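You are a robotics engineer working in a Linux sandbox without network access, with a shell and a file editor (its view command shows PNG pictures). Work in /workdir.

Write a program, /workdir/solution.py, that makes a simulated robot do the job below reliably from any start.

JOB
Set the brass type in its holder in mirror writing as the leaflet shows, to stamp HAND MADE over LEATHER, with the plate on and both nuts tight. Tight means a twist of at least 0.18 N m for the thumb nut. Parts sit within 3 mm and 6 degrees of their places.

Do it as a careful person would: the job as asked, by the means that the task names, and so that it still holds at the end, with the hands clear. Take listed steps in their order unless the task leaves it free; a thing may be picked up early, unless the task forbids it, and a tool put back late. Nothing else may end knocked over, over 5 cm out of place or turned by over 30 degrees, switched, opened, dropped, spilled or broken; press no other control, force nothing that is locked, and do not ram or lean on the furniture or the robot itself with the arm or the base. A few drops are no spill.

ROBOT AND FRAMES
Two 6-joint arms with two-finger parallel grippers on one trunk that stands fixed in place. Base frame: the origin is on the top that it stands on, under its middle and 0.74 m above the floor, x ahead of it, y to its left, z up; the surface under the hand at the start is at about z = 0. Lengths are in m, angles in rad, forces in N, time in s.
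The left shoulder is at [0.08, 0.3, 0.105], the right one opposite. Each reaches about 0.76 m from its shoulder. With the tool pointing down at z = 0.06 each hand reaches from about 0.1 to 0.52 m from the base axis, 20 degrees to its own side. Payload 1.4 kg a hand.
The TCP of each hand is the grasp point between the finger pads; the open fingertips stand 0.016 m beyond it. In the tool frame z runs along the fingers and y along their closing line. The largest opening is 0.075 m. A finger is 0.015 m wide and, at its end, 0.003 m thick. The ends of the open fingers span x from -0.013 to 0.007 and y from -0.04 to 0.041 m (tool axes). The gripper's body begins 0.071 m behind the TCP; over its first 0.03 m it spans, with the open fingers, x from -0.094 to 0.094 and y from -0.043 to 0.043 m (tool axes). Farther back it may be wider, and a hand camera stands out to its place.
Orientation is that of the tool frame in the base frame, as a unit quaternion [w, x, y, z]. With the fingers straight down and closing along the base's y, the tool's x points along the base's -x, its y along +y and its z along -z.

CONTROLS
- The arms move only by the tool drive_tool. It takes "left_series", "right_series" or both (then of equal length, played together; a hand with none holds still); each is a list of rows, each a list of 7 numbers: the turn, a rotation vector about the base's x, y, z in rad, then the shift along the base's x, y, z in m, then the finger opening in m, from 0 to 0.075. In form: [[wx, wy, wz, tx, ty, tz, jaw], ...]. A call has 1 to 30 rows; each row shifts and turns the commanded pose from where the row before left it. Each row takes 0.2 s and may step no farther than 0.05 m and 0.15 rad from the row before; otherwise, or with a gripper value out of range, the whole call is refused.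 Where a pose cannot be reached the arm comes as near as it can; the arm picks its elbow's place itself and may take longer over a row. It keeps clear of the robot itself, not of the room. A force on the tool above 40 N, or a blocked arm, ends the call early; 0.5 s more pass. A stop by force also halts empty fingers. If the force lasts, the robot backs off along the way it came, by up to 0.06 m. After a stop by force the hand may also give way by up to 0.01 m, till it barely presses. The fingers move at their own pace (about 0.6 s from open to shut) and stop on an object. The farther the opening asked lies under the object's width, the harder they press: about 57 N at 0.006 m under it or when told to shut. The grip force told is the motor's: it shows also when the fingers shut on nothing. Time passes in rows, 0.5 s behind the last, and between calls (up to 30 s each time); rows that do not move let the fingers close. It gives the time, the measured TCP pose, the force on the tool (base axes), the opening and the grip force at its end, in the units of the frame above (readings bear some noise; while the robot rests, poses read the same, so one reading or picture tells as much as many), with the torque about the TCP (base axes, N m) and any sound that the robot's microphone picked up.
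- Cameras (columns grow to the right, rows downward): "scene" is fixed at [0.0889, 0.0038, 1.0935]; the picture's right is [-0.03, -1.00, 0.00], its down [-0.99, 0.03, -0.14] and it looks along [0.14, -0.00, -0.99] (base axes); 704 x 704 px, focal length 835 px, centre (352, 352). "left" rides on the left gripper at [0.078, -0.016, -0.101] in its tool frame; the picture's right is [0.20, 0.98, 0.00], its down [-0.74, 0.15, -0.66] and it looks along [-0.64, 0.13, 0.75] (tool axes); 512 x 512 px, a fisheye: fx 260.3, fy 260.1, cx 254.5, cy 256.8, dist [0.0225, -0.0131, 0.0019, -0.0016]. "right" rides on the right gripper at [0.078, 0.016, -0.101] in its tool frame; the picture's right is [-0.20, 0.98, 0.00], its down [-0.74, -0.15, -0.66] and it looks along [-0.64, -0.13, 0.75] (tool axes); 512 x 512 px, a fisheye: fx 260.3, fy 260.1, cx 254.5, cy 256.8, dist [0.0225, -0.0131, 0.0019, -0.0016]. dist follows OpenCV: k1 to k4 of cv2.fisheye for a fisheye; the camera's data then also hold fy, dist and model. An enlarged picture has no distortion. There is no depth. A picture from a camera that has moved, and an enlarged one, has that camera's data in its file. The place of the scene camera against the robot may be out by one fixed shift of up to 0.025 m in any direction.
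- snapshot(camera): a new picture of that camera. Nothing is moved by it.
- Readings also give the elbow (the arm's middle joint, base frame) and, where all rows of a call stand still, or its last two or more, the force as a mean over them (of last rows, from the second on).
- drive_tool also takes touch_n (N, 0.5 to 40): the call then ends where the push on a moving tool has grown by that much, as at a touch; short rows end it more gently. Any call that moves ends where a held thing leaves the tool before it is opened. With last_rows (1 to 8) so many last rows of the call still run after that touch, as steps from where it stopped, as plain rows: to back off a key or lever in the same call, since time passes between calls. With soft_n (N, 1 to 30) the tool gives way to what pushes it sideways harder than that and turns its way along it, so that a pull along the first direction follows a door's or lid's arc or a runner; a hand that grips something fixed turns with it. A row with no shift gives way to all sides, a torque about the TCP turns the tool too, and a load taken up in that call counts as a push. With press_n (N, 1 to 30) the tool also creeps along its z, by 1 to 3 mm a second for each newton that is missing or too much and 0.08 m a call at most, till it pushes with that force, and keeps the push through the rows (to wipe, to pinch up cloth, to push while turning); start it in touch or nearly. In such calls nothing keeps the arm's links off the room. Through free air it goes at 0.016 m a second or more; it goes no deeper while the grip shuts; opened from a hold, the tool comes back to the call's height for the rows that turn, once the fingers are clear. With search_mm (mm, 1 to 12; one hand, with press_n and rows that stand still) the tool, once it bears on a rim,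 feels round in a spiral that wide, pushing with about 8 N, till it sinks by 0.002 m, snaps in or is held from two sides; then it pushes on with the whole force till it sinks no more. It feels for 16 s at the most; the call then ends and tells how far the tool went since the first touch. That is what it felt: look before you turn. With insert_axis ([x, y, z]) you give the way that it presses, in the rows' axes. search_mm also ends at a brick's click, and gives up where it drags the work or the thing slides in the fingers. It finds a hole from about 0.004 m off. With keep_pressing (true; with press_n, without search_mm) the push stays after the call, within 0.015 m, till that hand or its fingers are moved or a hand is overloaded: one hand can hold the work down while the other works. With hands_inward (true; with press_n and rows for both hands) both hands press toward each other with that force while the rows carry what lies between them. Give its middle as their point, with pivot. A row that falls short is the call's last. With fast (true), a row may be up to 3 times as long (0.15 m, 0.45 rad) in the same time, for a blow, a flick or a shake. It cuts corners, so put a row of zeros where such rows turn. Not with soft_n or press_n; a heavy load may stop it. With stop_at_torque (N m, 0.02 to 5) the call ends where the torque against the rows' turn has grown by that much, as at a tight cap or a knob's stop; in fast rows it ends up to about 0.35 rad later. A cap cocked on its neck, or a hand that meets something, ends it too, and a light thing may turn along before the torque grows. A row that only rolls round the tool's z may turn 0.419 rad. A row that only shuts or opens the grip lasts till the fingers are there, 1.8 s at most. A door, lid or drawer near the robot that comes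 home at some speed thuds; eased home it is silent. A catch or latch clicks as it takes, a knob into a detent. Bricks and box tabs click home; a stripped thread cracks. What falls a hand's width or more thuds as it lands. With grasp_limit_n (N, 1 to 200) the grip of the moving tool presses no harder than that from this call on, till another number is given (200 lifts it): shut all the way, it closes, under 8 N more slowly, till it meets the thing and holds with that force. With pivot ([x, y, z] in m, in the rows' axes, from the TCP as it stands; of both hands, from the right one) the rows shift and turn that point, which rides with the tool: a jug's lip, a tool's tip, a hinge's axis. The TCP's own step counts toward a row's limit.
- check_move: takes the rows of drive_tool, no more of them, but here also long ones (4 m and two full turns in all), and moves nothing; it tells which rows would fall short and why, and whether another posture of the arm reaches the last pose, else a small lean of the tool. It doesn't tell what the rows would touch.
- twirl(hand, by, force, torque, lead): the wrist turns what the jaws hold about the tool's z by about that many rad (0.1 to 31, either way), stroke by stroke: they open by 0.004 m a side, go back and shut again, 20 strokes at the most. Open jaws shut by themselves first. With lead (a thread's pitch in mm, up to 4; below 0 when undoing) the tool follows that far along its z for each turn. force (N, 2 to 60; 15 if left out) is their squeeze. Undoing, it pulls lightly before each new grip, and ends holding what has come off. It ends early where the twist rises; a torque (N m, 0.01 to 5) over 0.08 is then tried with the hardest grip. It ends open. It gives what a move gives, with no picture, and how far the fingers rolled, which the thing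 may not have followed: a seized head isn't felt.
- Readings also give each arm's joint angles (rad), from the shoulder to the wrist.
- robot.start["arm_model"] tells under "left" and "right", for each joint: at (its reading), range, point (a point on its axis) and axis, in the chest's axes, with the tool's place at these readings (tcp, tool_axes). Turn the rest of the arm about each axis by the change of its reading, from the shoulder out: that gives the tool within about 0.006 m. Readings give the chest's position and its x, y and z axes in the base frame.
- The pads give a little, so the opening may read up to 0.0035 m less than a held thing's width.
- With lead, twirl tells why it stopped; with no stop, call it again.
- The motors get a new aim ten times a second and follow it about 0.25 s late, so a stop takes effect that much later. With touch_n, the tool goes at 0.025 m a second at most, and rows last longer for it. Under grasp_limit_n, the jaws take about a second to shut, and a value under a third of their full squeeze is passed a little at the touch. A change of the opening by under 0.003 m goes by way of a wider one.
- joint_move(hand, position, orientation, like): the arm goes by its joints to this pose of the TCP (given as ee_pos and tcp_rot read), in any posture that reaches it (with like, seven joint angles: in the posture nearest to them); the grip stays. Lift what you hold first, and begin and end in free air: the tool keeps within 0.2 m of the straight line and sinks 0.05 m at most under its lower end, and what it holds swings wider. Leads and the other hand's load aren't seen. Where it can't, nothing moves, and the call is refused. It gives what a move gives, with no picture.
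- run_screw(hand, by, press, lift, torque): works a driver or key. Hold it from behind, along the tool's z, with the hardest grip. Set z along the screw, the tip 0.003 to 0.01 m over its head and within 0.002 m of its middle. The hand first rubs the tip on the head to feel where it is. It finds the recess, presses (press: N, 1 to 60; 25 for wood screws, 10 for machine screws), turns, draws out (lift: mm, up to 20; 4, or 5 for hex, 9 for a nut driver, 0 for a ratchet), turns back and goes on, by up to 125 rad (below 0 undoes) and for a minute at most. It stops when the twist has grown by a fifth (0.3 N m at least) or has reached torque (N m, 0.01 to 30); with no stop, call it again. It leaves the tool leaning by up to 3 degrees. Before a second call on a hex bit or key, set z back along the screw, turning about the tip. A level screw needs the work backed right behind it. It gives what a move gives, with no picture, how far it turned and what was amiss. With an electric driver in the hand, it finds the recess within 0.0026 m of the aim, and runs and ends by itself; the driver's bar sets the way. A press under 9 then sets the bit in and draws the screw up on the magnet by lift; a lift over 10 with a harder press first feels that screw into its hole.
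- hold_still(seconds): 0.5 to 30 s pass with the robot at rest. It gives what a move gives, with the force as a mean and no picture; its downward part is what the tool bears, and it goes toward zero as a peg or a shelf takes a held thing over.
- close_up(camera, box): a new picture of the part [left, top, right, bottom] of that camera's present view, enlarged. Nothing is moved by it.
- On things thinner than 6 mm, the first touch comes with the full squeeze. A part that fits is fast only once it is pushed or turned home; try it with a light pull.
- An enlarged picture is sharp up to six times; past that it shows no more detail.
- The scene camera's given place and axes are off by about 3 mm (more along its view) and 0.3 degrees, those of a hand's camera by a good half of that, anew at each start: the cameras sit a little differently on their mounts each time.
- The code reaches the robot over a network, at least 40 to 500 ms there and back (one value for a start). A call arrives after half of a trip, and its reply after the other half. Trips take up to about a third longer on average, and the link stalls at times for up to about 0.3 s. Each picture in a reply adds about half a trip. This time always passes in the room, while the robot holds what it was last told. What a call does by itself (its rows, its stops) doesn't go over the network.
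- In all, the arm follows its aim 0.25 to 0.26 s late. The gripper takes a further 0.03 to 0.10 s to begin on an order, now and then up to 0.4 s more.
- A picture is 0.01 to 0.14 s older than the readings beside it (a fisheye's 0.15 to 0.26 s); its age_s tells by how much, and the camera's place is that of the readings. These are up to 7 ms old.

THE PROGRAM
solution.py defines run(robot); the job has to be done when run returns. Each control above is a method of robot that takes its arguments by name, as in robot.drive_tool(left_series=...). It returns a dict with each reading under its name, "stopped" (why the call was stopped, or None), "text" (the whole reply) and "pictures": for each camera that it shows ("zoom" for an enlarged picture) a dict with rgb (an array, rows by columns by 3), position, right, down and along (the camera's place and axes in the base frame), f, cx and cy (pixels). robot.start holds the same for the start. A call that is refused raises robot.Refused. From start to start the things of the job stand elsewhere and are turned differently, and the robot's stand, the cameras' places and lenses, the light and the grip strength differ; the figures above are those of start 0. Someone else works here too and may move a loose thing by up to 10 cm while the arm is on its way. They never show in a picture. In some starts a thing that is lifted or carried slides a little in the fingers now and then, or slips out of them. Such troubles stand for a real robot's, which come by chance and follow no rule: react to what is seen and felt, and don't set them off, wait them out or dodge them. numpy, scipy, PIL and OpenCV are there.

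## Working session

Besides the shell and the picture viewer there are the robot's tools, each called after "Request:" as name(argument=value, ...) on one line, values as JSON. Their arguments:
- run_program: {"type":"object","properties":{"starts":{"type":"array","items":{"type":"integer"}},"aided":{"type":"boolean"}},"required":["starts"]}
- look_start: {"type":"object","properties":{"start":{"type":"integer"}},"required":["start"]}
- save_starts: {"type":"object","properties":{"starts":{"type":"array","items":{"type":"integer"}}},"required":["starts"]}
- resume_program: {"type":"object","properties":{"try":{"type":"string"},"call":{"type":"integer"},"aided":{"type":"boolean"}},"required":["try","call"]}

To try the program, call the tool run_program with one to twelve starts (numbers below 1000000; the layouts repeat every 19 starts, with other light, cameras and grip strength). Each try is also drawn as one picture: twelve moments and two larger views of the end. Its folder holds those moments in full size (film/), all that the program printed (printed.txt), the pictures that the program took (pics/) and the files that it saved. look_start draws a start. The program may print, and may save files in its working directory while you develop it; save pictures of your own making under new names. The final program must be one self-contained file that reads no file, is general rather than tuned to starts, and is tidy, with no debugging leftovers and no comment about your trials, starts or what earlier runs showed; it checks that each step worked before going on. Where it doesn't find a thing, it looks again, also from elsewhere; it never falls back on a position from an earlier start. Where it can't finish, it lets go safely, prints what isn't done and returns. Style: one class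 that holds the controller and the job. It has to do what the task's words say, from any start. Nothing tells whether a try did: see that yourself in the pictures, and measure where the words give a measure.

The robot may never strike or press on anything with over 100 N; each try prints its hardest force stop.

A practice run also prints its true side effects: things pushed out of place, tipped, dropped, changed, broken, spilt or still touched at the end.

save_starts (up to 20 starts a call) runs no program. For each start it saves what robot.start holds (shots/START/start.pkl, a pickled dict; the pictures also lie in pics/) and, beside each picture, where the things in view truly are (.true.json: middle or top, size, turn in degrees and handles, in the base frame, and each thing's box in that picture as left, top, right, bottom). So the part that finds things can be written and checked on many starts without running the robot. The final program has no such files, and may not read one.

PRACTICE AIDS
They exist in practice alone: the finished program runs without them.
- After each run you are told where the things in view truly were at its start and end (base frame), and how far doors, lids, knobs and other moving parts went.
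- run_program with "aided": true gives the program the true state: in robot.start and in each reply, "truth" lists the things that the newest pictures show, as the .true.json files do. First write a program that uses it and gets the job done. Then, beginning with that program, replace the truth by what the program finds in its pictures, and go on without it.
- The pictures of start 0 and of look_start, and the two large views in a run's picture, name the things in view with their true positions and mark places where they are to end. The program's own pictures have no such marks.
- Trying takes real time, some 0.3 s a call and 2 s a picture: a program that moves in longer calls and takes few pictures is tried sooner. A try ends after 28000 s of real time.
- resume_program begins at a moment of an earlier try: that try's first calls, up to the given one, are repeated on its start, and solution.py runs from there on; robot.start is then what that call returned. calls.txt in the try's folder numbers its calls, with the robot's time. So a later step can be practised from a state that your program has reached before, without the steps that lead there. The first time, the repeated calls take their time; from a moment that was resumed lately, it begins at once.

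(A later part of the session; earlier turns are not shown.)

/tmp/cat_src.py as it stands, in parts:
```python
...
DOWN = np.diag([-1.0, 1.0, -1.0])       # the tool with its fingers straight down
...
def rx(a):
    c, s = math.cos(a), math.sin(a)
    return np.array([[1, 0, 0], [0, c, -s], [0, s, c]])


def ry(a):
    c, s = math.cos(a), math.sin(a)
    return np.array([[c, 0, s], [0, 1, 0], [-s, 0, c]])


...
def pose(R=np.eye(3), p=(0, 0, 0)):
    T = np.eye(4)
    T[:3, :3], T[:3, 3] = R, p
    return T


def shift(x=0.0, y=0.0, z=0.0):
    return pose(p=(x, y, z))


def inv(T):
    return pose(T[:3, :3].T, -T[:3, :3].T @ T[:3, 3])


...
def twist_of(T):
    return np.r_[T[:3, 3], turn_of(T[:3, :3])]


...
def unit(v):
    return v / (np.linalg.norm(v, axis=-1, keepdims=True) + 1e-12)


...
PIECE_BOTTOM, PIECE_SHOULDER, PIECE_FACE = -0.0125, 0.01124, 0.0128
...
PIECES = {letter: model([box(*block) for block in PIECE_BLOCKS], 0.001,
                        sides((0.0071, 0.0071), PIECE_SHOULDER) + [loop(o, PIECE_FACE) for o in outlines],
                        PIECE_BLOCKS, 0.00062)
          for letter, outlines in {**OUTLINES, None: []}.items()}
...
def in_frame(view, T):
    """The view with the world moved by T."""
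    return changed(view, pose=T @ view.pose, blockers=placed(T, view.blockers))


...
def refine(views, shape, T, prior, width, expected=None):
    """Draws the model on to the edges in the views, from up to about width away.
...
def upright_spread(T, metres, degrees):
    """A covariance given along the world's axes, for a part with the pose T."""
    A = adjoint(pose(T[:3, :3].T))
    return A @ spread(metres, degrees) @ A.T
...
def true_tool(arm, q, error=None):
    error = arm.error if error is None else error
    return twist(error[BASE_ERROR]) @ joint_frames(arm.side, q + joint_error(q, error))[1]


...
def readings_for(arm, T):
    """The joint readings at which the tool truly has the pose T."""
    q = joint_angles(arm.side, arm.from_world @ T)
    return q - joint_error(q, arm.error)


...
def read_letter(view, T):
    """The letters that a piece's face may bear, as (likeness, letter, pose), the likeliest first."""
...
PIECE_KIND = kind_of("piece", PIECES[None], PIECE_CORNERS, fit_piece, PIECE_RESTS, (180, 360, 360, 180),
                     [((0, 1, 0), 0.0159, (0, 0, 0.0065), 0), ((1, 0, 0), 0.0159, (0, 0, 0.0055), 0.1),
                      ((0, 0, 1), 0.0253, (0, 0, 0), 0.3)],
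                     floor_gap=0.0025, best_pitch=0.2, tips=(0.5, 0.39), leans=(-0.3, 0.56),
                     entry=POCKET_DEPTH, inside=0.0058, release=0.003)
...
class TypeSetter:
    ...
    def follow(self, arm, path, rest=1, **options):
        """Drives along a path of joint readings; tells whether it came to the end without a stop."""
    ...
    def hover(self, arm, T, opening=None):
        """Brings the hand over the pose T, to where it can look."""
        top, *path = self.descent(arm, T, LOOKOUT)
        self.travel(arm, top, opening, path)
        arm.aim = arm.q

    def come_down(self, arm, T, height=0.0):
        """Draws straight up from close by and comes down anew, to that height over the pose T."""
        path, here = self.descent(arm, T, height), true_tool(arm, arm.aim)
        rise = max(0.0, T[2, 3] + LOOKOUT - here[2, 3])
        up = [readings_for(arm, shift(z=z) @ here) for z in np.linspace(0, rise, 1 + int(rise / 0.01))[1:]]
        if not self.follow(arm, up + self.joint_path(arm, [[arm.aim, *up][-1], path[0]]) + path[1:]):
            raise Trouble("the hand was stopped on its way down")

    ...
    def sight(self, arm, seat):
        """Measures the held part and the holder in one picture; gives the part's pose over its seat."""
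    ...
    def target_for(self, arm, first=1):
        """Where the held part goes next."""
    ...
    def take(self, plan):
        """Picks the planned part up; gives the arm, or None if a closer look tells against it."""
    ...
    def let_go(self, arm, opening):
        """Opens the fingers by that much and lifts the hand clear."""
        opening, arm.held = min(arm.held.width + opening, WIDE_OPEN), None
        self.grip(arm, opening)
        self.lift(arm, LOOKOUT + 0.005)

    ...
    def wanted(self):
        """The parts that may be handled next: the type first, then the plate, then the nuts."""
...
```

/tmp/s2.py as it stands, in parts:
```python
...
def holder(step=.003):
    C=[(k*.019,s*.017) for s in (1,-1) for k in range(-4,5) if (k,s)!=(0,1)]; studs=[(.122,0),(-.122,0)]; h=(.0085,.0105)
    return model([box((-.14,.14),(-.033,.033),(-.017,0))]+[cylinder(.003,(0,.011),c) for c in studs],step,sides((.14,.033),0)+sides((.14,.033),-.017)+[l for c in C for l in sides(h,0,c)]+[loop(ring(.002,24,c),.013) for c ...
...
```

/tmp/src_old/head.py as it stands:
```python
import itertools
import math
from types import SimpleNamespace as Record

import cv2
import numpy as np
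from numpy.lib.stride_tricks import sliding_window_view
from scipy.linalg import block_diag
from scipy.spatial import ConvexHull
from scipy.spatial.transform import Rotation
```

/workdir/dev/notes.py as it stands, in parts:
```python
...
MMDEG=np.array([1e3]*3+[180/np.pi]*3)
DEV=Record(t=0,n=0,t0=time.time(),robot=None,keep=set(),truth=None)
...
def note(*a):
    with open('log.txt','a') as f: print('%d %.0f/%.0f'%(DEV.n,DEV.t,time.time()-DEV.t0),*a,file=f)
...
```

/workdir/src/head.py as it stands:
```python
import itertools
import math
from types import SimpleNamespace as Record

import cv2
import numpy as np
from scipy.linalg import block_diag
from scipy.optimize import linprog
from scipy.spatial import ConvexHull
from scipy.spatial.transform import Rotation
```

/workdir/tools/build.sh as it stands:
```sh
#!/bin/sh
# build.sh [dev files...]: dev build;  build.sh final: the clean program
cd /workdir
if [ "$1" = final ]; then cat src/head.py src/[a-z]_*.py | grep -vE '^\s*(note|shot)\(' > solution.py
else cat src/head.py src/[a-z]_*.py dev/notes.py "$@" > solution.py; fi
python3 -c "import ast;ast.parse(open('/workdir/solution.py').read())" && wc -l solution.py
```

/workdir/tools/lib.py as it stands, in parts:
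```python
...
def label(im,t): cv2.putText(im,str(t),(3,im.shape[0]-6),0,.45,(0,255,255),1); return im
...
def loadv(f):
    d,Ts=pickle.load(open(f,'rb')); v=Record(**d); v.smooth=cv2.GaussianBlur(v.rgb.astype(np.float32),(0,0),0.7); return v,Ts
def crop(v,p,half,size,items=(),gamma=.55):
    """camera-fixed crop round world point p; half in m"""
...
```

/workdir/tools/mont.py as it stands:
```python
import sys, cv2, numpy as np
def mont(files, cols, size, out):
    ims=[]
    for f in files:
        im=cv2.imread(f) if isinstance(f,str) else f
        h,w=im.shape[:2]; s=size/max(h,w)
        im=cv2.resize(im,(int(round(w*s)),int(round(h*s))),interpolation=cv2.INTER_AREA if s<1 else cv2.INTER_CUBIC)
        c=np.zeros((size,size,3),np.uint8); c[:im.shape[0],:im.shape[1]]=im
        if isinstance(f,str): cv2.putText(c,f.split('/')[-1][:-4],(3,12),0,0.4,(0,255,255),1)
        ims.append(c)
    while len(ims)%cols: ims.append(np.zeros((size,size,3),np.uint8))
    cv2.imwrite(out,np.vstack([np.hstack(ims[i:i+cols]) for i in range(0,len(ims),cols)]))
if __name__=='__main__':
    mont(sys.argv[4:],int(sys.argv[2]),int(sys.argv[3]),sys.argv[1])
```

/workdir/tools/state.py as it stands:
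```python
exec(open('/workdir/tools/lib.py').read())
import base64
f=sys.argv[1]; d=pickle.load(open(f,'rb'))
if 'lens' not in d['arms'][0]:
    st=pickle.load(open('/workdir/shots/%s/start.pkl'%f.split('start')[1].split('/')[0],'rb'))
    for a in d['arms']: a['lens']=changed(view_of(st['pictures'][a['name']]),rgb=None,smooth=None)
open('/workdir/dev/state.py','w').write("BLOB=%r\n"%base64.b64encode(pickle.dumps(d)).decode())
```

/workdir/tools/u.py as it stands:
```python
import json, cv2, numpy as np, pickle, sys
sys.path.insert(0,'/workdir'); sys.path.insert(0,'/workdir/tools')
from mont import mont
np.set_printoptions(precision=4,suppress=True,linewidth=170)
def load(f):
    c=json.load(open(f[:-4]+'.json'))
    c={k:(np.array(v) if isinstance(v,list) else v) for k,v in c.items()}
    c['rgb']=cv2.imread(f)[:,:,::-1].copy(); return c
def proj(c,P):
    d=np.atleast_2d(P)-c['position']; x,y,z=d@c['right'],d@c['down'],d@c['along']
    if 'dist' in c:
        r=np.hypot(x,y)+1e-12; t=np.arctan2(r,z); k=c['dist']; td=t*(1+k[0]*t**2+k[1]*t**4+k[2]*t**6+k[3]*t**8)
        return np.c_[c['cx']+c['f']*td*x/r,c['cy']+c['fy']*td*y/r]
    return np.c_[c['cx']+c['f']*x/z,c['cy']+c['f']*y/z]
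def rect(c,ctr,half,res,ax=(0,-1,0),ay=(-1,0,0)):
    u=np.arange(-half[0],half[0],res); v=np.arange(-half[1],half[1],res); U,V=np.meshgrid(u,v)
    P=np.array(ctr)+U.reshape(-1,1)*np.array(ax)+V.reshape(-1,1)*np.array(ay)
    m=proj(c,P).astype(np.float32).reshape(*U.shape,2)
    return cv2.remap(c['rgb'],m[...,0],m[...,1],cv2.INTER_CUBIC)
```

Request:
resume_program(try="011_start0", call=40)

```text
start 0: the program ran to its end; ended at 313 s after 44 calls; force stops 0; side effects: none; picture: runs/013_start0/film.png
truly, at the start (base frame, m): type holder middle [0.305, -0.095, 0.027], turned -90.0 degrees; letter h type middle [0.206, -0.302, 0.009], turned -84.0 degrees; letter a type middle [0.423, -0.41, 0.025], turned 125.0 degrees; letter n type middle [0.219, -0.185, 0.013], turned -98.0 degrees; letter d type middle [0.189, 0.197, 0.013], turned 55.0 degrees; letter m type middle [0.208, -0.219, 0.013], turned -113.0 degrees; letter a type middle [0.375, 0.244, 0.025], turned 95.0 degrees; letter d type middle [0.293, 0.236, 0.025], turned 101.0 degrees; letter e type middle [0.372, 0.019, 0.025], turned -70.0 degrees; diamond type middle [0.502, 0.209, 0.013], turned 98.0 degrees; letter l type middle [0.518, -0.022, 0.008], turned -137.0 degrees; letter e type middle [0.2, -0.34, 0.013], turned -3.0 degrees; letter a type middle [0.183, 0.001, 0.013], turned -1.0 degrees; letter t type middle [0.369, -0.03, 0.025], turned -155.0 degrees; letter e type middle [0.373, -0.071, 0.025], turned -125.0 degrees; letter r type middle [0.498, 0.142, 0.013], turned -67.0 degrees
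truly, at the end (base frame, m): type holder middle [0.306, -0.095, 0.027], turned -90.0 degrees; letter a type middle [0.423, -0.41, 0.025], turned 125.0 degrees; letter n type middle [0.219, -0.185, 0.013], turned -98.0 degrees; letter d type middle [0.189, 0.197, 0.013], turned 55.0 degrees; letter m type middle [0.208, -0.219, 0.013], turned -113.0 degrees; letter a type middle [0.375, 0.244, 0.025], turned 95.0 degrees; letter d type middle [0.293, 0.236, 0.025], turned 101.0 degrees; letter e type middle [0.372, 0.019, 0.025], turned -70.0 degrees; diamond type middle [0.502, 0.209, 0.013], turned 98.0 degrees; letter l type middle [0.518, -0.022, 0.008], turned -137.0 degrees; letter a type middle [0.183, 0.001, 0.013], turned -1.0 degrees; letter t type middle [0.235, -0.101, 0.02], turned -92.0 degrees; letter h type middle [0.513, -0.407, 0.008], turned -61.0 degrees; letter e type middle [0.373, -0.071, 0.025], turned -125.0 degrees; letter r type middle [0.498, 0.142, 0.013], turned -67.0 degrees; diamond type middle [0.498, 0.02, 0.013], turned 162.0 degrees
```

```bash
cd /workdir; grep -v "same\|holder share\|travel" runs/013_start0/log.txt | cut -c1-420
```

```text
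40 0/2 take T right moves 1 cost 0.43 [ 0.36  -0.038  0.024] tool pitch 21 side 0 head -156
42 130/8 relocate T T score 1.06 [ 2.3 -0.1  3.1  0.5  1.3  0.9]
43 132/10 down off [-0.8  0.4  0.1 -0.4 -0.4 -0.1]
46 134/16 width 14.8 of 15.9
48 137/21 held share 0.88 n 243 [-2.22 -0.24 -2.22  0.6  -0.78 -0.25] y 0.24
48 137/21 held letter T T 0.78
52 143/33 EXP over (0, 0) [-1.28  0.41  9.44 -0.02  0.19  0.  ]
53 162/67 EXP text None time_s: 161.8 | left_ee_pos: [-0.0246, 0.6602, 0.1208] | left_tcp_rot: [-0.092, 0.776, -0.613, -0.117] | left_contact_force: [0.2, 0.1, 0.1] | left_mean force: [0.06, -0.11, -0.04] | left_torque: [-0.01, 0.01, -0.01] | left_grip_width: 0.0749 | left_finger_force: 0.0 | left_joint angles: [-1.801, 0.265, 0.0, 1.532, 1.047, 1.571, 0.002] | left_elbow: [0.0403, 0.387, 0.3599] | right_ee_pos: [0.2
54 162/69 EXP after 18.5s [-1.4   0.28 -0.51  2.08  1.65 -0.78]
56 165/76 EXP over (0.002, 0) [ 5.38 -6.56  7.16 -1.59 -1.31  0.22]
57 183/109 EXP text None time_s: 182.6 | left_ee_pos: [-0.0246, 0.6602, 0.1208] | left_tcp_rot: [-0.092, 0.776, -0.613, -0.117] | left_contact_force: [-0.4, 0.3, 0.2] | left_mean force: [-0.01, -0.21, 0.0] | left_torque: [0.02, -0.02, 0.01] | left_grip_width: 0.0749 | left_finger_force: 0.2 | left_joint angles: [-1.801, 0.265, 0.0, 1.532, 1.047, 1.571, 0.002] | left_elbow: [0.0403, 0.387, 0.3599] | right_ee_pos: [0.2
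58 183/112 EXP after 17.6s [ 1.46 -7.86  7.6   2.14 -0.33 -0.36]
60 186/118 EXP over (0, 0.002) [  1.97 -12.72   7.54  -3.19  -0.89   0.68]
61 203/154 EXP text None time_s: 203.2 | left_ee_pos: [-0.0247, 0.6602, 0.1207] | left_tcp_rot: [-0.092, 0.776, -0.613, -0.117] | left_contact_force: [-0.6, 0.3, -0.4] | left_mean force: [0.02, -0.14, -0.05] | left_torque: [-0.03, -0.03, -0.04] | left_grip_width: 0.0749 | left_finger_force: 0.0 | left_joint angles: [-1.801, 0.265, 0.0, 1.532, 1.047, 1.571, 0.0] | left_elbow: [0.0403, 0.387, 0.3599] | right_ee_pos: [0
62 203/157 EXP after 17.6s [  1.17 -11.67   7.91   1.63   4.61   1.58]
64 206/164 EXP over (-0.002, -0.002) [ 20.39 -27.22  -6.98  -5.31  -5.52  -0.84]
65 224/198 EXP text None time_s: 223.9 | left_ee_pos: [-0.0247, 0.6602, 0.1206] | left_tcp_rot: [-0.092, 0.776, -0.614, -0.116] | left_contact_force: [-0.2, 0.1, -0.4] | left_mean force: [-0.04, -0.14, -0.03] | left_torque: [0.03, 0.02, -0.01] | left_grip_width: 0.0749 | left_finger_force: 0.0 | left_joint angles: [-1.801, 0.265, 0.0, 1.531, 1.047, 1.571, 0.0] | left_elbow: [0.0403, 0.387, 0.3599] | right_ee_pos: [0.
66 224/201 EXP after 17.8s [ 20.33 -25.92  -7.65  -0.96  -0.59  -0.37]
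68 227/209 EXP over (0.003, -0.002) [ 22.44 -25.49  -6.13  -4.7   -4.94  -0.49]
69 246/243 EXP text None time_s: 245.6 | left_ee_pos: [-0.0247, 0.6602, 0.1206] | left_tcp_rot: [-0.092, 0.776, -0.614, -0.116] | left_contact_force: [-0.2, 0.2, -1.0] | left_mean force: [-0.03, -0.11, -0.04] | left_torque: [0.02, -0.02, -0.01] | left_grip_width: 0.0749 | left_finger_force: 0.1 | left_joint angles: [-1.801, 0.265, 0.0, 1.531, 1.047, 1.571, 0.0] | left_elbow: [0.0403, 0.387, 0.3599] | right_ee_pos: [0
70 246/246 EXP after 18.2s [ 23.48 -25.69  -7.66  -2.63  -1.69  -0.37]
72 249/254 EXP over (0, -0.0035) [ 11.08 -12.97   7.67  -1.35  -3.01  -0.32]
73 267/293 EXP text None time_s: 266.7 | left_ee_pos: [-0.0247, 0.6601, 0.1205] | left_tcp_rot: [-0.092, 0.776, -0.614, -0.116] | left_contact_force: [0.8, 0.9, 0.0] | left_mean force: [0.06, -0.04, 0.02] | left_torque: [-0.02, 0.0, 0.01] | left_grip_width: 0.0749 | left_finger_force: 0.0 | left_joint angles: [-1.801, 0.265, 0.0, 1.531, 1.047, 1.571, 0.0] | left_elbow: [0.0403, 0.387, 0.3599] | right_ee_pos: [0.2719,
74 267/296 EXP after 17.6s [ 11.49 -11.82   7.6    3.48   0.97  -0.11]
76 270/304 EXP over (-0.003, 0.001) [ 13.53 -25.76  -7.24  -5.38  -4.43   0.25]
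77 288/345 EXP text None time_s: 287.8 | left_ee_pos: [-0.0247, 0.6601, 0.1205] | left_tcp_rot: [-0.092, 0.775, -0.614, -0.116] | left_contact_force: [0.4, -1.0, 0.5] | left_mean force: [0.02, -0.07, -0.09] | left_torque: [0.02, -0.02, 0.01] | left_grip_width: 0.0749 | left_finger_force: 0.1 | left_joint angles: [-1.801, 0.265, 0.0, 1.531, 1.047, 1.571, 0.0] | left_elbow: [0.0403, 0.387, 0.3599] | right_ee_pos: [0.26
78 288/348 EXP after 18.0s [ 13.77 -25.65  -7.36  -3.31   0.03   0.28]
80 291/355 EXP over (0, 0.004) [14.5  -6.41  7.71 -1.29 -3.39 -0.26]
81 309/394 EXP text None time_s: 309.0 | left_ee_pos: [-0.0246, 0.6601, 0.1204] | left_tcp_rot: [-0.092, 0.775, -0.614, -0.116] | left_contact_force: [0.2, 0.3, -0.4] | left_mean force: [0.04, -0.05, -0.02] | left_torque: [-0.03, 0.0, 0.03] | left_grip_width: 0.0749 | left_finger_force: 0.0 | left_joint angles: [-1.801, 0.267, 0.0, 1.531, 1.047, 1.571, 0.0] | left_elbow: [0.0403, 0.387, 0.3599] | right_ee_pos: [0.279
82 309/397 EXP after 17.6s [14.78 -4.53  7.85  3.57 -1.2  -0.71]
```

```bash
cd /workdir && grep "same\|held share" runs/013_start0/log.txt | cut -c1-120 | head -20; python3 tools/mont.py /tmp/m.png 3 560 runs/013_start0/s0042_rel.jpg runs/013_start0/s00*_pre.jpg runs/013_start0/s00*_shut.jpg runs/013_start0/s00*_held.jpg runs/013_start0/s0052_sight.jpg runs/013_start0/s0054_sight.jpg
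```

```text
48 137/21 held share 0.88 n 243 [-2.22 -0.24 -2.22  0.6  -0.78 -0.25] y 0.24
50 141/29 same 0.84 of 0.88 [ 0.02 -0.   -0.01  0.03  0.06  0.03]
52 143/33 same 0.86 of 0.88 [-0.01 -0.02  0.    0.    0.07 -0.  ]
54 162/69 same 0.89 of 0.88 [ 0.03  0.01 -0.03 -0.01  0.09  0.  ]
56 165/76 same 0.88 of 0.88 [ 0.   -0.01 -0.   -0.01  0.05  0.01]
58 183/112 same 0.86 of 0.88 [ 0.03 -0.   -0.03 -0.01  0.06  0.01]
60 186/118 same 0.85 of 0.88 [-0.   -0.   -0.   -0.02  0.05 -0.01]
62 203/157 same 0.86 of 0.88 [-0.    0.01  0.01 -0.    0.08  0.02]
64 206/164 same 0.84 of 0.88 [ 0.01 -0.    0.01 -0.01 -0.06 -0.01]
66 224/201 same 0.85 of 0.88 [-0.   -0.    0.01 -0.02  0.03 -0.  ]
68 227/208 same 0.84 of 0.88 [ 0.    0.01  0.01 -0.02 -0.04 -0.01]
70 246/246 same 0.85 of 0.88 [-0.01 -0.01  0.03 -0.01  0.02  0.  ]
72 249/254 same 0.86 of 0.88 [-0.02  0.    0.02 -0.04  0.05 -0.02]
74 267/296 same 0.87 of 0.88 [-0.02 -0.01  0.03 -0.02  0.07 -0.02]
76 270/304 same 0.83 of 0.88 [-0.02  0.01  0.03 -0.04  0.03 -0.01]
78 288/348 same 0.83 of 0.88 [-0.04  0.    0.05 -0.02  0.06 -0.02]
80 291/355 same 0.86 of 0.88 [-0.04  0.01  0.05 -0.02  0.11 -0.01]
82 309/397 same 0.86 of 0.88 [-0.05 -0.    0.07 -0.02  0.1   0.01]
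```

View /tmp/m.png

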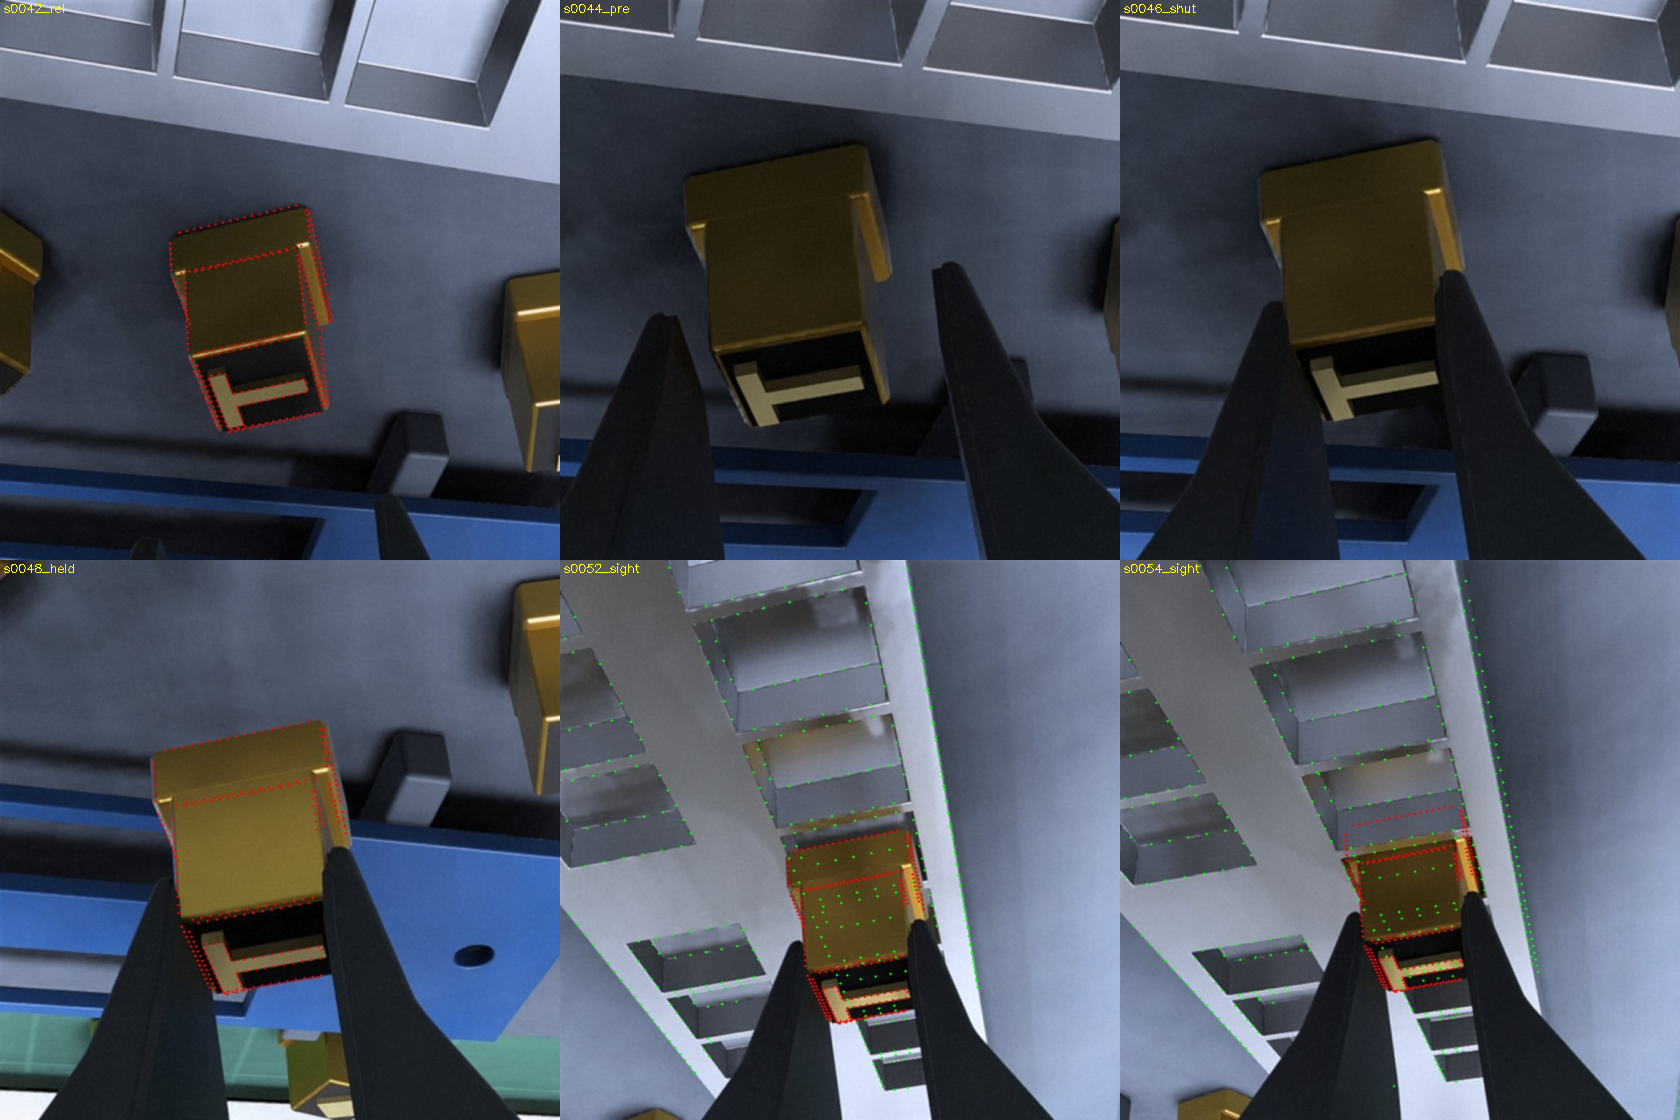

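```bash
cd /workdir
cat > dev/srch.py <<'E'
DEV.keep={'sight'}
def main(job):
    plan=job.plan(job.wanted()); arm=job.take(plan); target=job.target_for(arm); seat=target.seat
    kind=PIECE_KIND
    seated=lambda: job.holder @ seat @ inv(arm.held.pose)
    job.hover(arm,seated()); job.sight(arm,seat)
    def rel(): return twist_of(inv(job.holder@seat)@true_tool(arm,arm.q)@arm.held.pose)*MMDEG
    def run_path(items):
        # items: (x,y,z,rx,ry) of the foot, relative to where it is now (z absolute over seat)
        start=true_tool(arm,arm.aim); foot=start@arm.held.pose@shift(z=PIECE_BOTTOM); z0=(inv(job.holder@seat)@start@arm.held.pose)[2,3]
        F=pose(job.holder[:3,:3],foot[:3,3])
        job.follow(arm,[readings_for(arm,F@pose(rx(a)@ry(b),(x,y,z-z0))@inv(F)@start) for x,y,z,a,b in items])
    offs=[(.0015,0),(0,.002),(-.002,-.002),(.002,-.0015),(-.0015,.0015),(0,-.0025)]
    for mode in 'AB':
      for aside in offs:
        job.come_down(arm,job.holder @ shift(*aside) @ inv(job.holder) @ seated(), kind.entry + 0.004)
        over=job.sight(arm,seat); note('EXP',mode,'over',aside,(twist_of(over)*MMDEG).round(2))
        arm.aim=arm.q; t=DEV.t
        if mode=='A':
            run_path([(0,0,.007,0,0),(0,0,.003,0,0)]); note('EXP   push',rel().round(1),DEV.last[arm.name+'_contact_force'])
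            s=np.linspace(0,1,25)[1:]; r=.001+.003*s; a=2*np.pi*3*s
            run_path([(x,y,.003,0,0) for x,y in zip(r*np.cos(a),r*np.sin(a))]+[(0,0,.003,0,0)])
        else:
            a,b=-.12,.1   # +y and +x sides low
            run_path([(-.002,-.0025,.012,a/2,b/2),(-.002,-.0025,.012,a,b),(-.002,-.0025,.008,a,b),(-.002,-.0025,.005,a,b),(-.002,-.0025,.005,a,b)]); note('EXP   push',rel().round(1),DEV.last[arm.name+'_contact_force'])
            run_path([(-.002+.005*k,-.0025+.0055*k,.005,a,b) for k in (.25,.5,.75,1,1)]+[(.003*(1-k),.003*(1-k),.005-.002*k,a*(1-k),b*(1-k)) for k in (.33,.66,1)])
        note('EXP   after %.1fs'%(DEV.t-t),rel().round(1),DEV.last[arm.name+'_contact_force'])
    job.let_go(arm,0.008)
E
sh tools/build.sh dev/state.py dev/srch.py
```

```text
1822 solution.py
```

Request:
resume_program(try="011_start0", call=40)

```text
start 0: the program ran to its end; ended at 209 s after 36 calls; force stops 0; side effects: type is still touched; picture: runs/014_start0/film.png
truly, at the start (base frame, m): type holder middle [0.305, -0.095, 0.027], turned -90.0 degrees; letter h type middle [0.206, -0.302, 0.009], turned -84.0 degrees; letter a type middle [0.423, -0.41, 0.025], turned 125.0 degrees; letter n type middle [0.219, -0.185, 0.013], turned -98.0 degrees; letter d type middle [0.189, 0.197, 0.013], turned 55.0 degrees; letter m type middle [0.208, -0.219, 0.013], turned -113.0 degrees; letter a type middle [0.375, 0.244, 0.025], turned 95.0 degrees; letter d type middle [0.293, 0.236, 0.025], turned 101.0 degrees; letter e type middle [0.372, 0.019, 0.025], turned -70.0 degrees; diamond type middle [0.502, 0.209, 0.013], turned 98.0 degrees; letter l type middle [0.518, -0.022, 0.008], turned -137.0 degrees; letter e type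 middle [0.2, -0.34, 0.013], turned -3.0 degrees; letter a type middle [0.183, 0.001, 0.013], turned -1.0 degrees; letter t type middle [0.369, -0.03, 0.025], turned -155.0 degrees; letter e type middle [0.373, -0.071, 0.025], turned -125.0 degrees; letter r type middle [0.498, 0.142, 0.013], turned -67.0 degrees
truly, at the end (base frame, m): type holder middle [0.305, -0.095, 0.027], turned -90.0 degrees; letter h type middle [0.206, -0.302, 0.009], turned -84.0 degrees; letter a type middle [0.423, -0.41, 0.025], turned 125.0 degrees; letter n type middle [0.219, -0.185, 0.013], turned -98.0 degrees; letter d type middle [0.189, 0.197, 0.013], turned 55.0 degrees; letter m type middle [0.208, -0.219, 0.013], turned -113.0 degrees; letter a type middle [0.375, 0.244, 0.025], turned 95.0 degrees; letter d type middle [0.293, 0.236, 0.025], turned 101.0 degrees; letter e type middle [0.372, 0.019, 0.025], turned -70.0 degrees; diamond type middle [0.502, 0.209, 0.013], turned 98.0 degrees; letter l type middle [0.518, -0.022, 0.008], turned -137.0 degrees; letter a type middle [0.183, 0.001, 0.013], turned -1.0 degrees; letter t type middle [0.288, -0.096, 0.04], turned -90.0 degrees; letter h type middle [0.513, -0.407, 0.008], turned -61.0 degrees; letter e type middle [0.373, -0.071, 0.025], turned -125.0 degrees; letter r type middle [0.498, 0.142, 0.013], turned -67.0 degrees
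CRASH ow
    reply = self.take_readings(self.robot.drive_tool(**{arm.name + "_series": rows[first:first + 30]}, **options))
                               ~~~~~~~~~~~~~~~~~~~~~^^^^^^^^^^^^^^^^^^^^^^^^^^^^^^^^^^^^^^^^^^^^^^^^^^^^^^^^^^^^^
  File "solution.py", line 1769, in f
    r=getattr(s.r,k)(**kw); DEV.n+=1; DEV.t=r.get('time_s',DEV.t); DEV.last=r
           ~~~~~~~~~~~~^^
Refused: row 1 steps farther than a row can; nothing moved
```

```bash
cd /workdir && grep "EXP\|Trace\|Error\|stopped" $(ls -d runs/*_start0 | tail -1)/log.txt | cut -c1-150
```

```text
50 142/34 EXP A over (0.0015, 0) [ 0.35  0.48 12.18  0.06 -0.21  0.  ]
51 144/37 EXP   push [ 0.7  0.5  4.3 -0.2 -0.  -0.1] [0.6, -0.1, 0.7]
52 150/49 EXP   after 8.1s [ 0.2 -0.2  3.4 -0.4  0.4  0. ] [0.5, -0.7, -1.1]
54 153/56 EXP A over (0, 0.002) [-0.83  3.92 11.    0.67  0.83  0.16]
55 155/59 EXP   push [-0.3  2.9  7.   0.6  1.   0.1] [-0.6, -0.9, 2.9]
56 161/71 EXP   after 8.1s [-2.6  4.2  7.   1.2  1.4  0.1] [-1.6, -0.5, -1.4]
58 164/78 EXP A over (-0.002, -0.002) [-2.2  -3.   12.96 -0.05 -0.58 -0.35]
59 166/81 EXP   push [-1.3 -3.2  7.6 -0.1 -0.4 -0.4] [-0.3, -0.4, 4.3]
60 172/94 EXP   after 8.0s [-3.6 -1.5  7.4  0.7  0.6 -0.3] [-0.1, -0.2, 1.6]
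62 174/101 EXP A over (0.002, -0.0015) [ 3.57 -1.97 13.01 -0.02 -0.06  0.12]
63 176/104 EXP   push [ 4.3 -2.7  7.9 -0.4 -0.1  0.1] [-0.4, -0.3, 4.7]
64 182/116 EXP   after 8.1s [ 1.1 -0.4  7.9  0.5  0.9  0.3] [-1.5, -0.6, 3.4]
66 185/122 EXP A over (-0.0015, 0.0015) [-2.33  2.56 11.39 -0.14  0.15  0.19]
67 187/125 EXP   push [-2.   2.   7.3 -0.2  0.3  0.1] [0.2, 0.0, 5.4]
68 193/138 EXP   after 8.0s [-5.1  3.3  7.2  0.6  1.3  0.1] [-0.8, -0.4, 2.6]
70 195/144 EXP A over (0, -0.0025) [ 0.39 -3.09 11.09  0.39  0.25 -0.07]
71 198/148 EXP   push [ 0.4 -3.9  7.3  0.3  0.3 -0.1] [-1.8, -1.5, 2.6]
72 204/158 EXP   after 8.2s [-0.7 -1.4  3.9  0.5  0.4  0. ] [0.9, -0.8, 0.5]
74 206/165 EXP B over (0.0015, 0) [ 1.31 -0.12 12.84 -0.49 -0.47  0.05]
75 209/169 EXP   push [ 1.  -0.5  7.8 -7.4  5.5 -0.3] [-0.5, 0.6, 1.9]
75 209/169 Traceback (most recent call last):
```

```bash
cd /workdir && cat > dev/srch.py <<'E'
DEV.keep={'sight'}
def main(job):
    plan=job.plan(job.wanted()); arm=job.take(plan); target=job.target_for(arm); seat=target.seat
    kind=PIECE_KIND
    seated=lambda: job.holder @ seat @ inv(arm.held.pose)
    job.hover(arm,seated()); job.sight(arm,seat)
    def rel():
        T=inv(job.holder@seat)@true_tool(arm,arm.q)@arm.held.pose
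        return (twist_of(shift(z=-PIECE_BOTTOM)@T@shift(z=PIECE_BOTTOM))*MMDEG).round(1)
    def run_path(items,name):
        foot=start@arm.held.pose@shift(z=PIECE_BOTTOM); z0=(inv(job.holder@seat)@start@arm.held.pose)[2,3]
        F=pose(job.holder[:3,:3],foot[:3,3])
        job.follow(arm,[readings_for(arm,F@pose(rx(a)@ry(b),(x,y,z-z0))@inv(F)@start) for x,y,z,a,b in items])
        note('EXP   ',name,rel(),DEV.last[arm.name+'_contact_force'])
    offs=[(.0015,0),(0,.002),(-.002,-.002),(.002,-.0015),(-.0015,.0015),(0,-.0025),(0,0),(.001,.001)]
    for mode in 'B':
      for aside in offs:
        job.come_down(arm,job.holder @ shift(*aside) @ inv(job.holder) @ seated(), kind.entry + 0.004)
        over=job.sight(arm,seat); note('EXP',mode,'over',aside,(twist_of(over)*MMDEG).round(2))
        arm.aim=arm.q; start=true_tool(arm,arm.aim)
        a,b=-.14,.12   # +y and +x sides low
        run_path([(-.002,-.003,.012,a/2,b/2),(-.002,-.003,.012,a,b),(-.002,-.003,.009,a,b),(-.002,-.003,.006,a,b)],'down')
        run_path([(-.002+.007*k,-.003+.008*k,.006,a,b) for k in (.25,.5,.75,1,1)],'slide')
        run_path([(.005*(1-k/2),.005*(1-k/2),.006-.003*k,a*(1-k),b*(1-k)) for k in (.33,.66,1)]+[(0,0,.003,0,0)],'right')
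    job.let_go(arm,0.008)
E
sh tools/build.sh dev/state.py dev/srch.py
```

```text
1819 solution.py
```

Request:
resume_program(try="011_start0", call=40)

```text
start 0: the program ran to its end; ended at 213 s after 50 calls; force stops 0; side effects: none; picture: runs/015_start0/film.png
truly, at the start (base frame, m): type holder middle [0.305, -0.095, 0.027], turned -90.0 degrees; letter h type middle [0.206, -0.302, 0.009], turned -84.0 degrees; letter a type middle [0.423, -0.41, 0.025], turned 125.0 degrees; letter n type middle [0.219, -0.185, 0.013], turned -98.0 degrees; letter d type middle [0.189, 0.197, 0.013], turned 55.0 degrees; letter m type middle [0.208, -0.219, 0.013], turned -113.0 degrees; letter a type middle [0.375, 0.244, 0.025], turned 95.0 degrees; letter d type middle [0.293, 0.236, 0.025], turned 101.0 degrees; letter e type middle [0.372, 0.019, 0.025], turned -70.0 degrees; diamond type middle [0.502, 0.209, 0.013], turned 98.0 degrees; letter l type middle [0.518, -0.022, 0.008], turned -137.0 degrees; letter e type middle [0.2, -0.34, 0.013], turned -3.0 degrees; letter a type middle [0.183, 0.001, 0.013], turned -1.0 degrees; letter t type middle [0.369, -0.03, 0.025], turned -155.0 degrees; letter e type middle [0.373, -0.071, 0.025], turned -125.0 degrees; letter r type middle [0.498, 0.142, 0.013], turned -67.0 degrees
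truly, at the end (base frame, m): type holder middle [0.305, -0.095, 0.027], turned -90.0 degrees; letter a type middle [0.423, -0.41, 0.025], turned 125.0 degrees; letter n type middle [0.219, -0.185, 0.013], turned -98.0 degrees; letter d type middle [0.189, 0.197, 0.013], turned 55.0 degrees; letter m type middle [0.208, -0.219, 0.013], turned -113.0 degrees; letter a type middle [0.375, 0.244, 0.025], turned 95.0 degrees; letter d type middle [0.293, 0.236, 0.025], turned 102.0 degrees; letter e type middle [0.372, 0.019, 0.025], turned -70.0 degrees; diamond type middle [0.502, 0.209, 0.013], turned 98.0 degrees; letter l type middle [0.518, -0.022, 0.008], turned -137.0 degrees; letter a type middle [0.183, 0.001, 0.013], turned -1.0 degrees; letter t type middle [0.288, -0.095, 0.033], turned -90.0 degrees; letter h type middle [0.513, -0.407, 0.008], turned -61.0 degrees; letter e type middle [0.373, -0.071, 0.025], turned -125.0 degrees; letter r type middle [0.498, 0.142, 0.013], turned -67.0 degrees; diamond type middle [0.498, 0.02, 0.013], turned 162.0 degrees
```

```bash
cd /workdir && grep "EXP\|Trace\|Error\|stopped" $(ls -d runs/*_start0 | tail -1)/log.txt | cut -c1-150
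```

```text
50 142/31 EXP B over (0.0015, 0) [ 0.93  0.78 12.06  0.74 -0.16  0.2 ]
51 145/34 EXP    down [-0.1 -0.1  7.5 -7.3  7.  -0.4] [0.9, 0.0, -0.2]
52 147/38 EXP    slide [ 1.5  0.5  7.3 -8.7  8.2  0.1] [-1.8, 1.4, -1.1]
53 148/42 EXP    right [ 0.  -0.4  3.1 -0.3  0.4  0.4] [1.0, 1.6, -0.5]
55 151/48 EXP B over (0, 0.002) [-1.38  1.74 11.07  0.34  0.2   0.03]
56 153/51 EXP    down [-2.1 -0.2  8.2 -7.6  7.  -0.5] [1.4, 0.4, 2.5]
57 155/55 EXP    slide [ 0.6  0.4  7.7 -9.3  8.  -0.2] [-2.2, 0.7, -0.6]
58 157/59 EXP    right [-0.8 -0.7  2.5 -0.5  0.4 -0.1] [-0.2, -1.0, -1.5]
60 160/66 EXP B over (-0.002, -0.002) [-0.75 -1.85 12.01 -0.44  0.17 -0.23]
61 162/69 EXP    down [-2.9 -4.1  8.4 -8.3  7.  -0.5] [0.1, 0.0, 1.7]
62 164/72 EXP    slide [ 0.4  0.4  7.3 -8.8  7.8 -0.1] [-2.3, 1.2, -0.3]
63 166/75 EXP    right [-1.1 -1.   3.3 -0.4  0.4 -0.1] [-0.1, -0.5, -0.8]
65 169/80 EXP B over (0.002, -0.0015) [ 1.63 -1.23 12.1  -0.23 -0.2   0.1 ]
66 171/82 EXP    down [ 0.5 -3.2  8.8 -8.1  7.  -0.2] [-0.3, 0.2, 1.0]
67 173/85 EXP    slide [ 1.   0.4  9.2 -8.7  8.2  0.2] [-0.9, 0.9, -0.1]
68 175/87 EXP    right [-0.4 -0.6  4.9 -0.1  0.4  0.2] [0.1, 1.1, 0.1]
70 178/92 EXP B over (-0.0015, 0.0015) [-2.31  1.7  11.88  0.44  0.    0.1 ]
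71 180/94 EXP    down [-4.5 -0.8  8.6 -7.3  7.1 -0.3] [-0.7, 0.2, 2.6]
72 182/96 EXP    slide [ 0.9  0.5  7.6 -8.8  7.8 -0.1] [-2.0, 1.1, -0.3]
73 184/98 EXP    right [-0.6 -0.5  3.8 -0.2 -0.1  0.1] [0.6, 0.1, -0.5]
75 186/103 EXP B over (0, -0.0025) [ 1.75 -2.1  12.4   0.03  0.08 -0.3 ]
76 188/107 EXP    down [-0.4 -4.3  8.  -8.   7.  -0.4] [0.6, 0.0, 0.1]
77 190/109 EXP    slide [ 1.   0.6  8.4 -8.5  8.4  0.1] [-0.8, 0.4, -0.7]
78 192/111 EXP    right [-0.8 -1.3  3.2  0.5  0.7 -0.2] [1.3, -0.2, -0.1]
80 195/116 EXP B over (0, 0) [-2.05 -1.74 12.31  0.03 -0.15 -0.  ]
81 197/118 EXP    down [-3.1 -4.   8.8 -8.2  7.  -0.1] [0.2, -0.6, 1.8]
82 199/121 EXP    slide [ 0.6  0.5  7.6 -8.6  7.8  0.1] [-1.9, 1.3, -0.2]
83 201/124 EXP    right [-1.1 -1.1  3.5 -0.3  0.2  0.4] [1.7, -0.3, -1.0]
85 203/128 EXP B over (0.001, 0.001) [ 1.28  2.07 12.07 -0.11  0.23  0.41]
86 206/131 EXP    down [-0.4 -0.3  7.7 -7.7  7.3  0.1] [-0.1, -0.2, 0.0]
87 208/134 EXP    slide [ 0.6  0.3  7.1 -9.2  8.6  0.4] [-1.7, 1.9, -1.8]
88 210/137 EXP    right [-0.7 -0.   4.  -0.5  0.9  0.5] [0.2, 0.5, 0.3]
```

```bash
cd /workdir
cat > /tmp/h2.py <<'E'
exec(open('/workdir/tools/lib.py').read())
ims=[]
v,Ts=loadv('runs/011_start4/v0045_held.pkl'); T0=Ts[0]
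up=pose(DOWN); near=in_frame(v,up@inv(v.tool)); T=up@inv(v.tool)@T0
sight=unit(T[:3,3]-near.pose[:3,3])
for d in (0,.002,.004,.006):
    B=shift(*d*sight)@T
    fit=refine([near],PIECES['A'],B,upright_spread(B,(0.001,0.001,0.001),(0.5,.5,.5)),0.0012)
    print(d,fit.share,(twist_of(inv(T)@fit.pose)*MMDEG).round(1),fit.pose[1,3])
    if d in(0,.004): ims.append(crop(near,T[:3,3],.017,700,[(PIECES['A'],fit.pose)]))
cv2.imwrite('/tmp/m.png',np.hstack(ims))
E
python3 /tmp/h2.py
```

```text
0 0.8937821388244629 [-0.  0.  0.  0.  0.  0.] 0.0012884904379276785
0.002 0.8905961513519287 [ 0.   0.3 -0.2 -0.  -0.   0. ] 0.0012458168152708587
0.004 0.765849769115448 [ 0.4  3.1 -2.4 -0.  -0.   0.1] 0.0008773408940122563
0.006 0.8382882475852966 [ 0.7  4.7 -3.6  0.1 -0.1  0. ] 0.0006428044153126211
```

View /tmp/m.png

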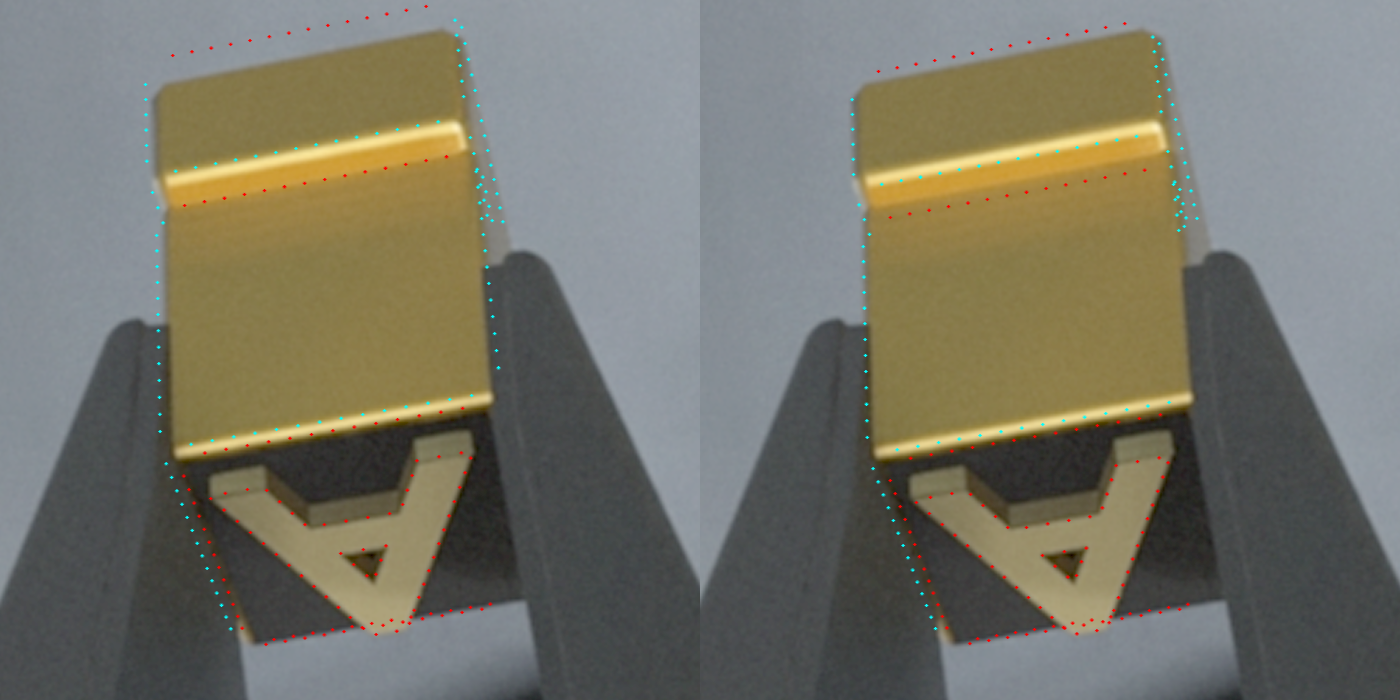

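```bash
cd /workdir && python3 - <<'E'
import json,glob
d=json.load(open(glob.glob('shots/0/pics/*scene*.true.json')[0] if glob.glob('shots/0/pics/*scene*.true.json') else glob.glob('shots/0/*.true.json')[0]))
print(type(d)); 
for t in (d if isinstance(d,list) else list(d.values())[0])[:4]: print(t)
E
ls runs/01[0-5]_start*/v*_rel.pkl runs/01[0-5]_start*/v*_held.pkl runs/01[0-5]_start*/v*_pre.pkl runs/01[0-5]_start*/v*_seated.pkl 2>/dev/null | tr '\n' ' '
```

```text
<class 'dict'>
runs/010_start0/v0042_rel.pkl runs/010_start0/v0047_held.pkl runs/010_start0/v0122_seated.pkl runs/010_start0/v0124_rel.pkl runs/010_start0/v0134_held.pkl runs/010_start4/v0042_rel.pkl runs/011_start0/v0042_rel.pkl runs/011_start0/v0046_held.pkl runs/011_start0/v0067_seated.pkl runs/011_start0/v0069_rel.pkl runs/011_start0/v0073_held.pkl runs/011_start0/v0092_seated.pkl runs/011_start0/v0094_rel.pkl runs/011_start0/v0098_held.pkl runs/011_start4/v0041_rel.pkl runs/011_start4/v0045_held.pkl runs/013_start0/v0042_rel.pkl runs/013_start0/v0044_pre.pkl runs/013_start0/v0048_held.pkl Traceback (most recent call last):
  File "<stdin>", line 4, in <module>
TypeError: 'float' object is not subscriptable
```

```bash
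cd /workdir && head -c 900 $(find shots/0 -name '*scene*.true.json' | head -1); echo; cat > /tmp/h3.py <<'E'
exec(open('/workdir/tools/lib.py').read())
ims=[]
for f in ['runs/011_start0/v0042_rel.pkl','runs/011_start0/v0046_held.pkl','runs/011_start0/v0073_held.pkl','runs/011_start4/v0041_rel.pkl','runs/011_start0/v0094_rel.pkl','runs/011_start0/v0098_held.pkl']:
    v,Ts=loadv(f); T=Ts[0]; L=read_letter(v,T)[0][1]
    ims.append(label(crop(v,T[:3,3],.018,600,[(PIECES[L],T)]),f[5:]))
cv2.imwrite('/tmp/m.png',np.vstack([np.hstack(ims[:3]),np.hstack(ims[3:])]))
E
python3 /tmp/h3.py
```

```text
{"time_s": 0.0, "things": [{"name": "type holder", "centre": [0.305, -0.095, 0.027], "size": [0.28, 0.066, 0.03], "yaw": -90.0, "tilt": 0, "foot_top_z": [0.012, 0.042], "box": [321, 278, 541, 338]}, {"name": "letter h type", "centre": [0.206, -0.302, 0.009], "size": [0.016, 0.02, 0.025], "yaw": -84.0, "tilt": 97, "foot_top_z": [-0.002, 0.021], "box": [583, 368, 602, 389]}, {"name": "letter a type", "centre": [0.423, -0.41, 0.025], "size": [0.016, 0.02, 0.025], "yaw": 125.0, "tilt": 0, "foot_top_z": [0.012, 0.037], "box": [653, 204, 664, 222]}, {"name": "letter n type", "centre": [0.219, -0.185, 0.013], "size": [0.016, 0.02, 0.025], "yaw": -98.0, "tilt": 0, "foot_top_z": [0.0, 0.025], "box": [494, 364, 510, 381]}, {"name": "letter d type", "centre": [0.189, 0.197, 0.013], "size": [0.016, 0.02, 0.025], "yaw": 55.0, "tilt": 0, "foot_top_z": [0.0, 0.025], "box": [197, 397, 218, 416]}, {"name
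```

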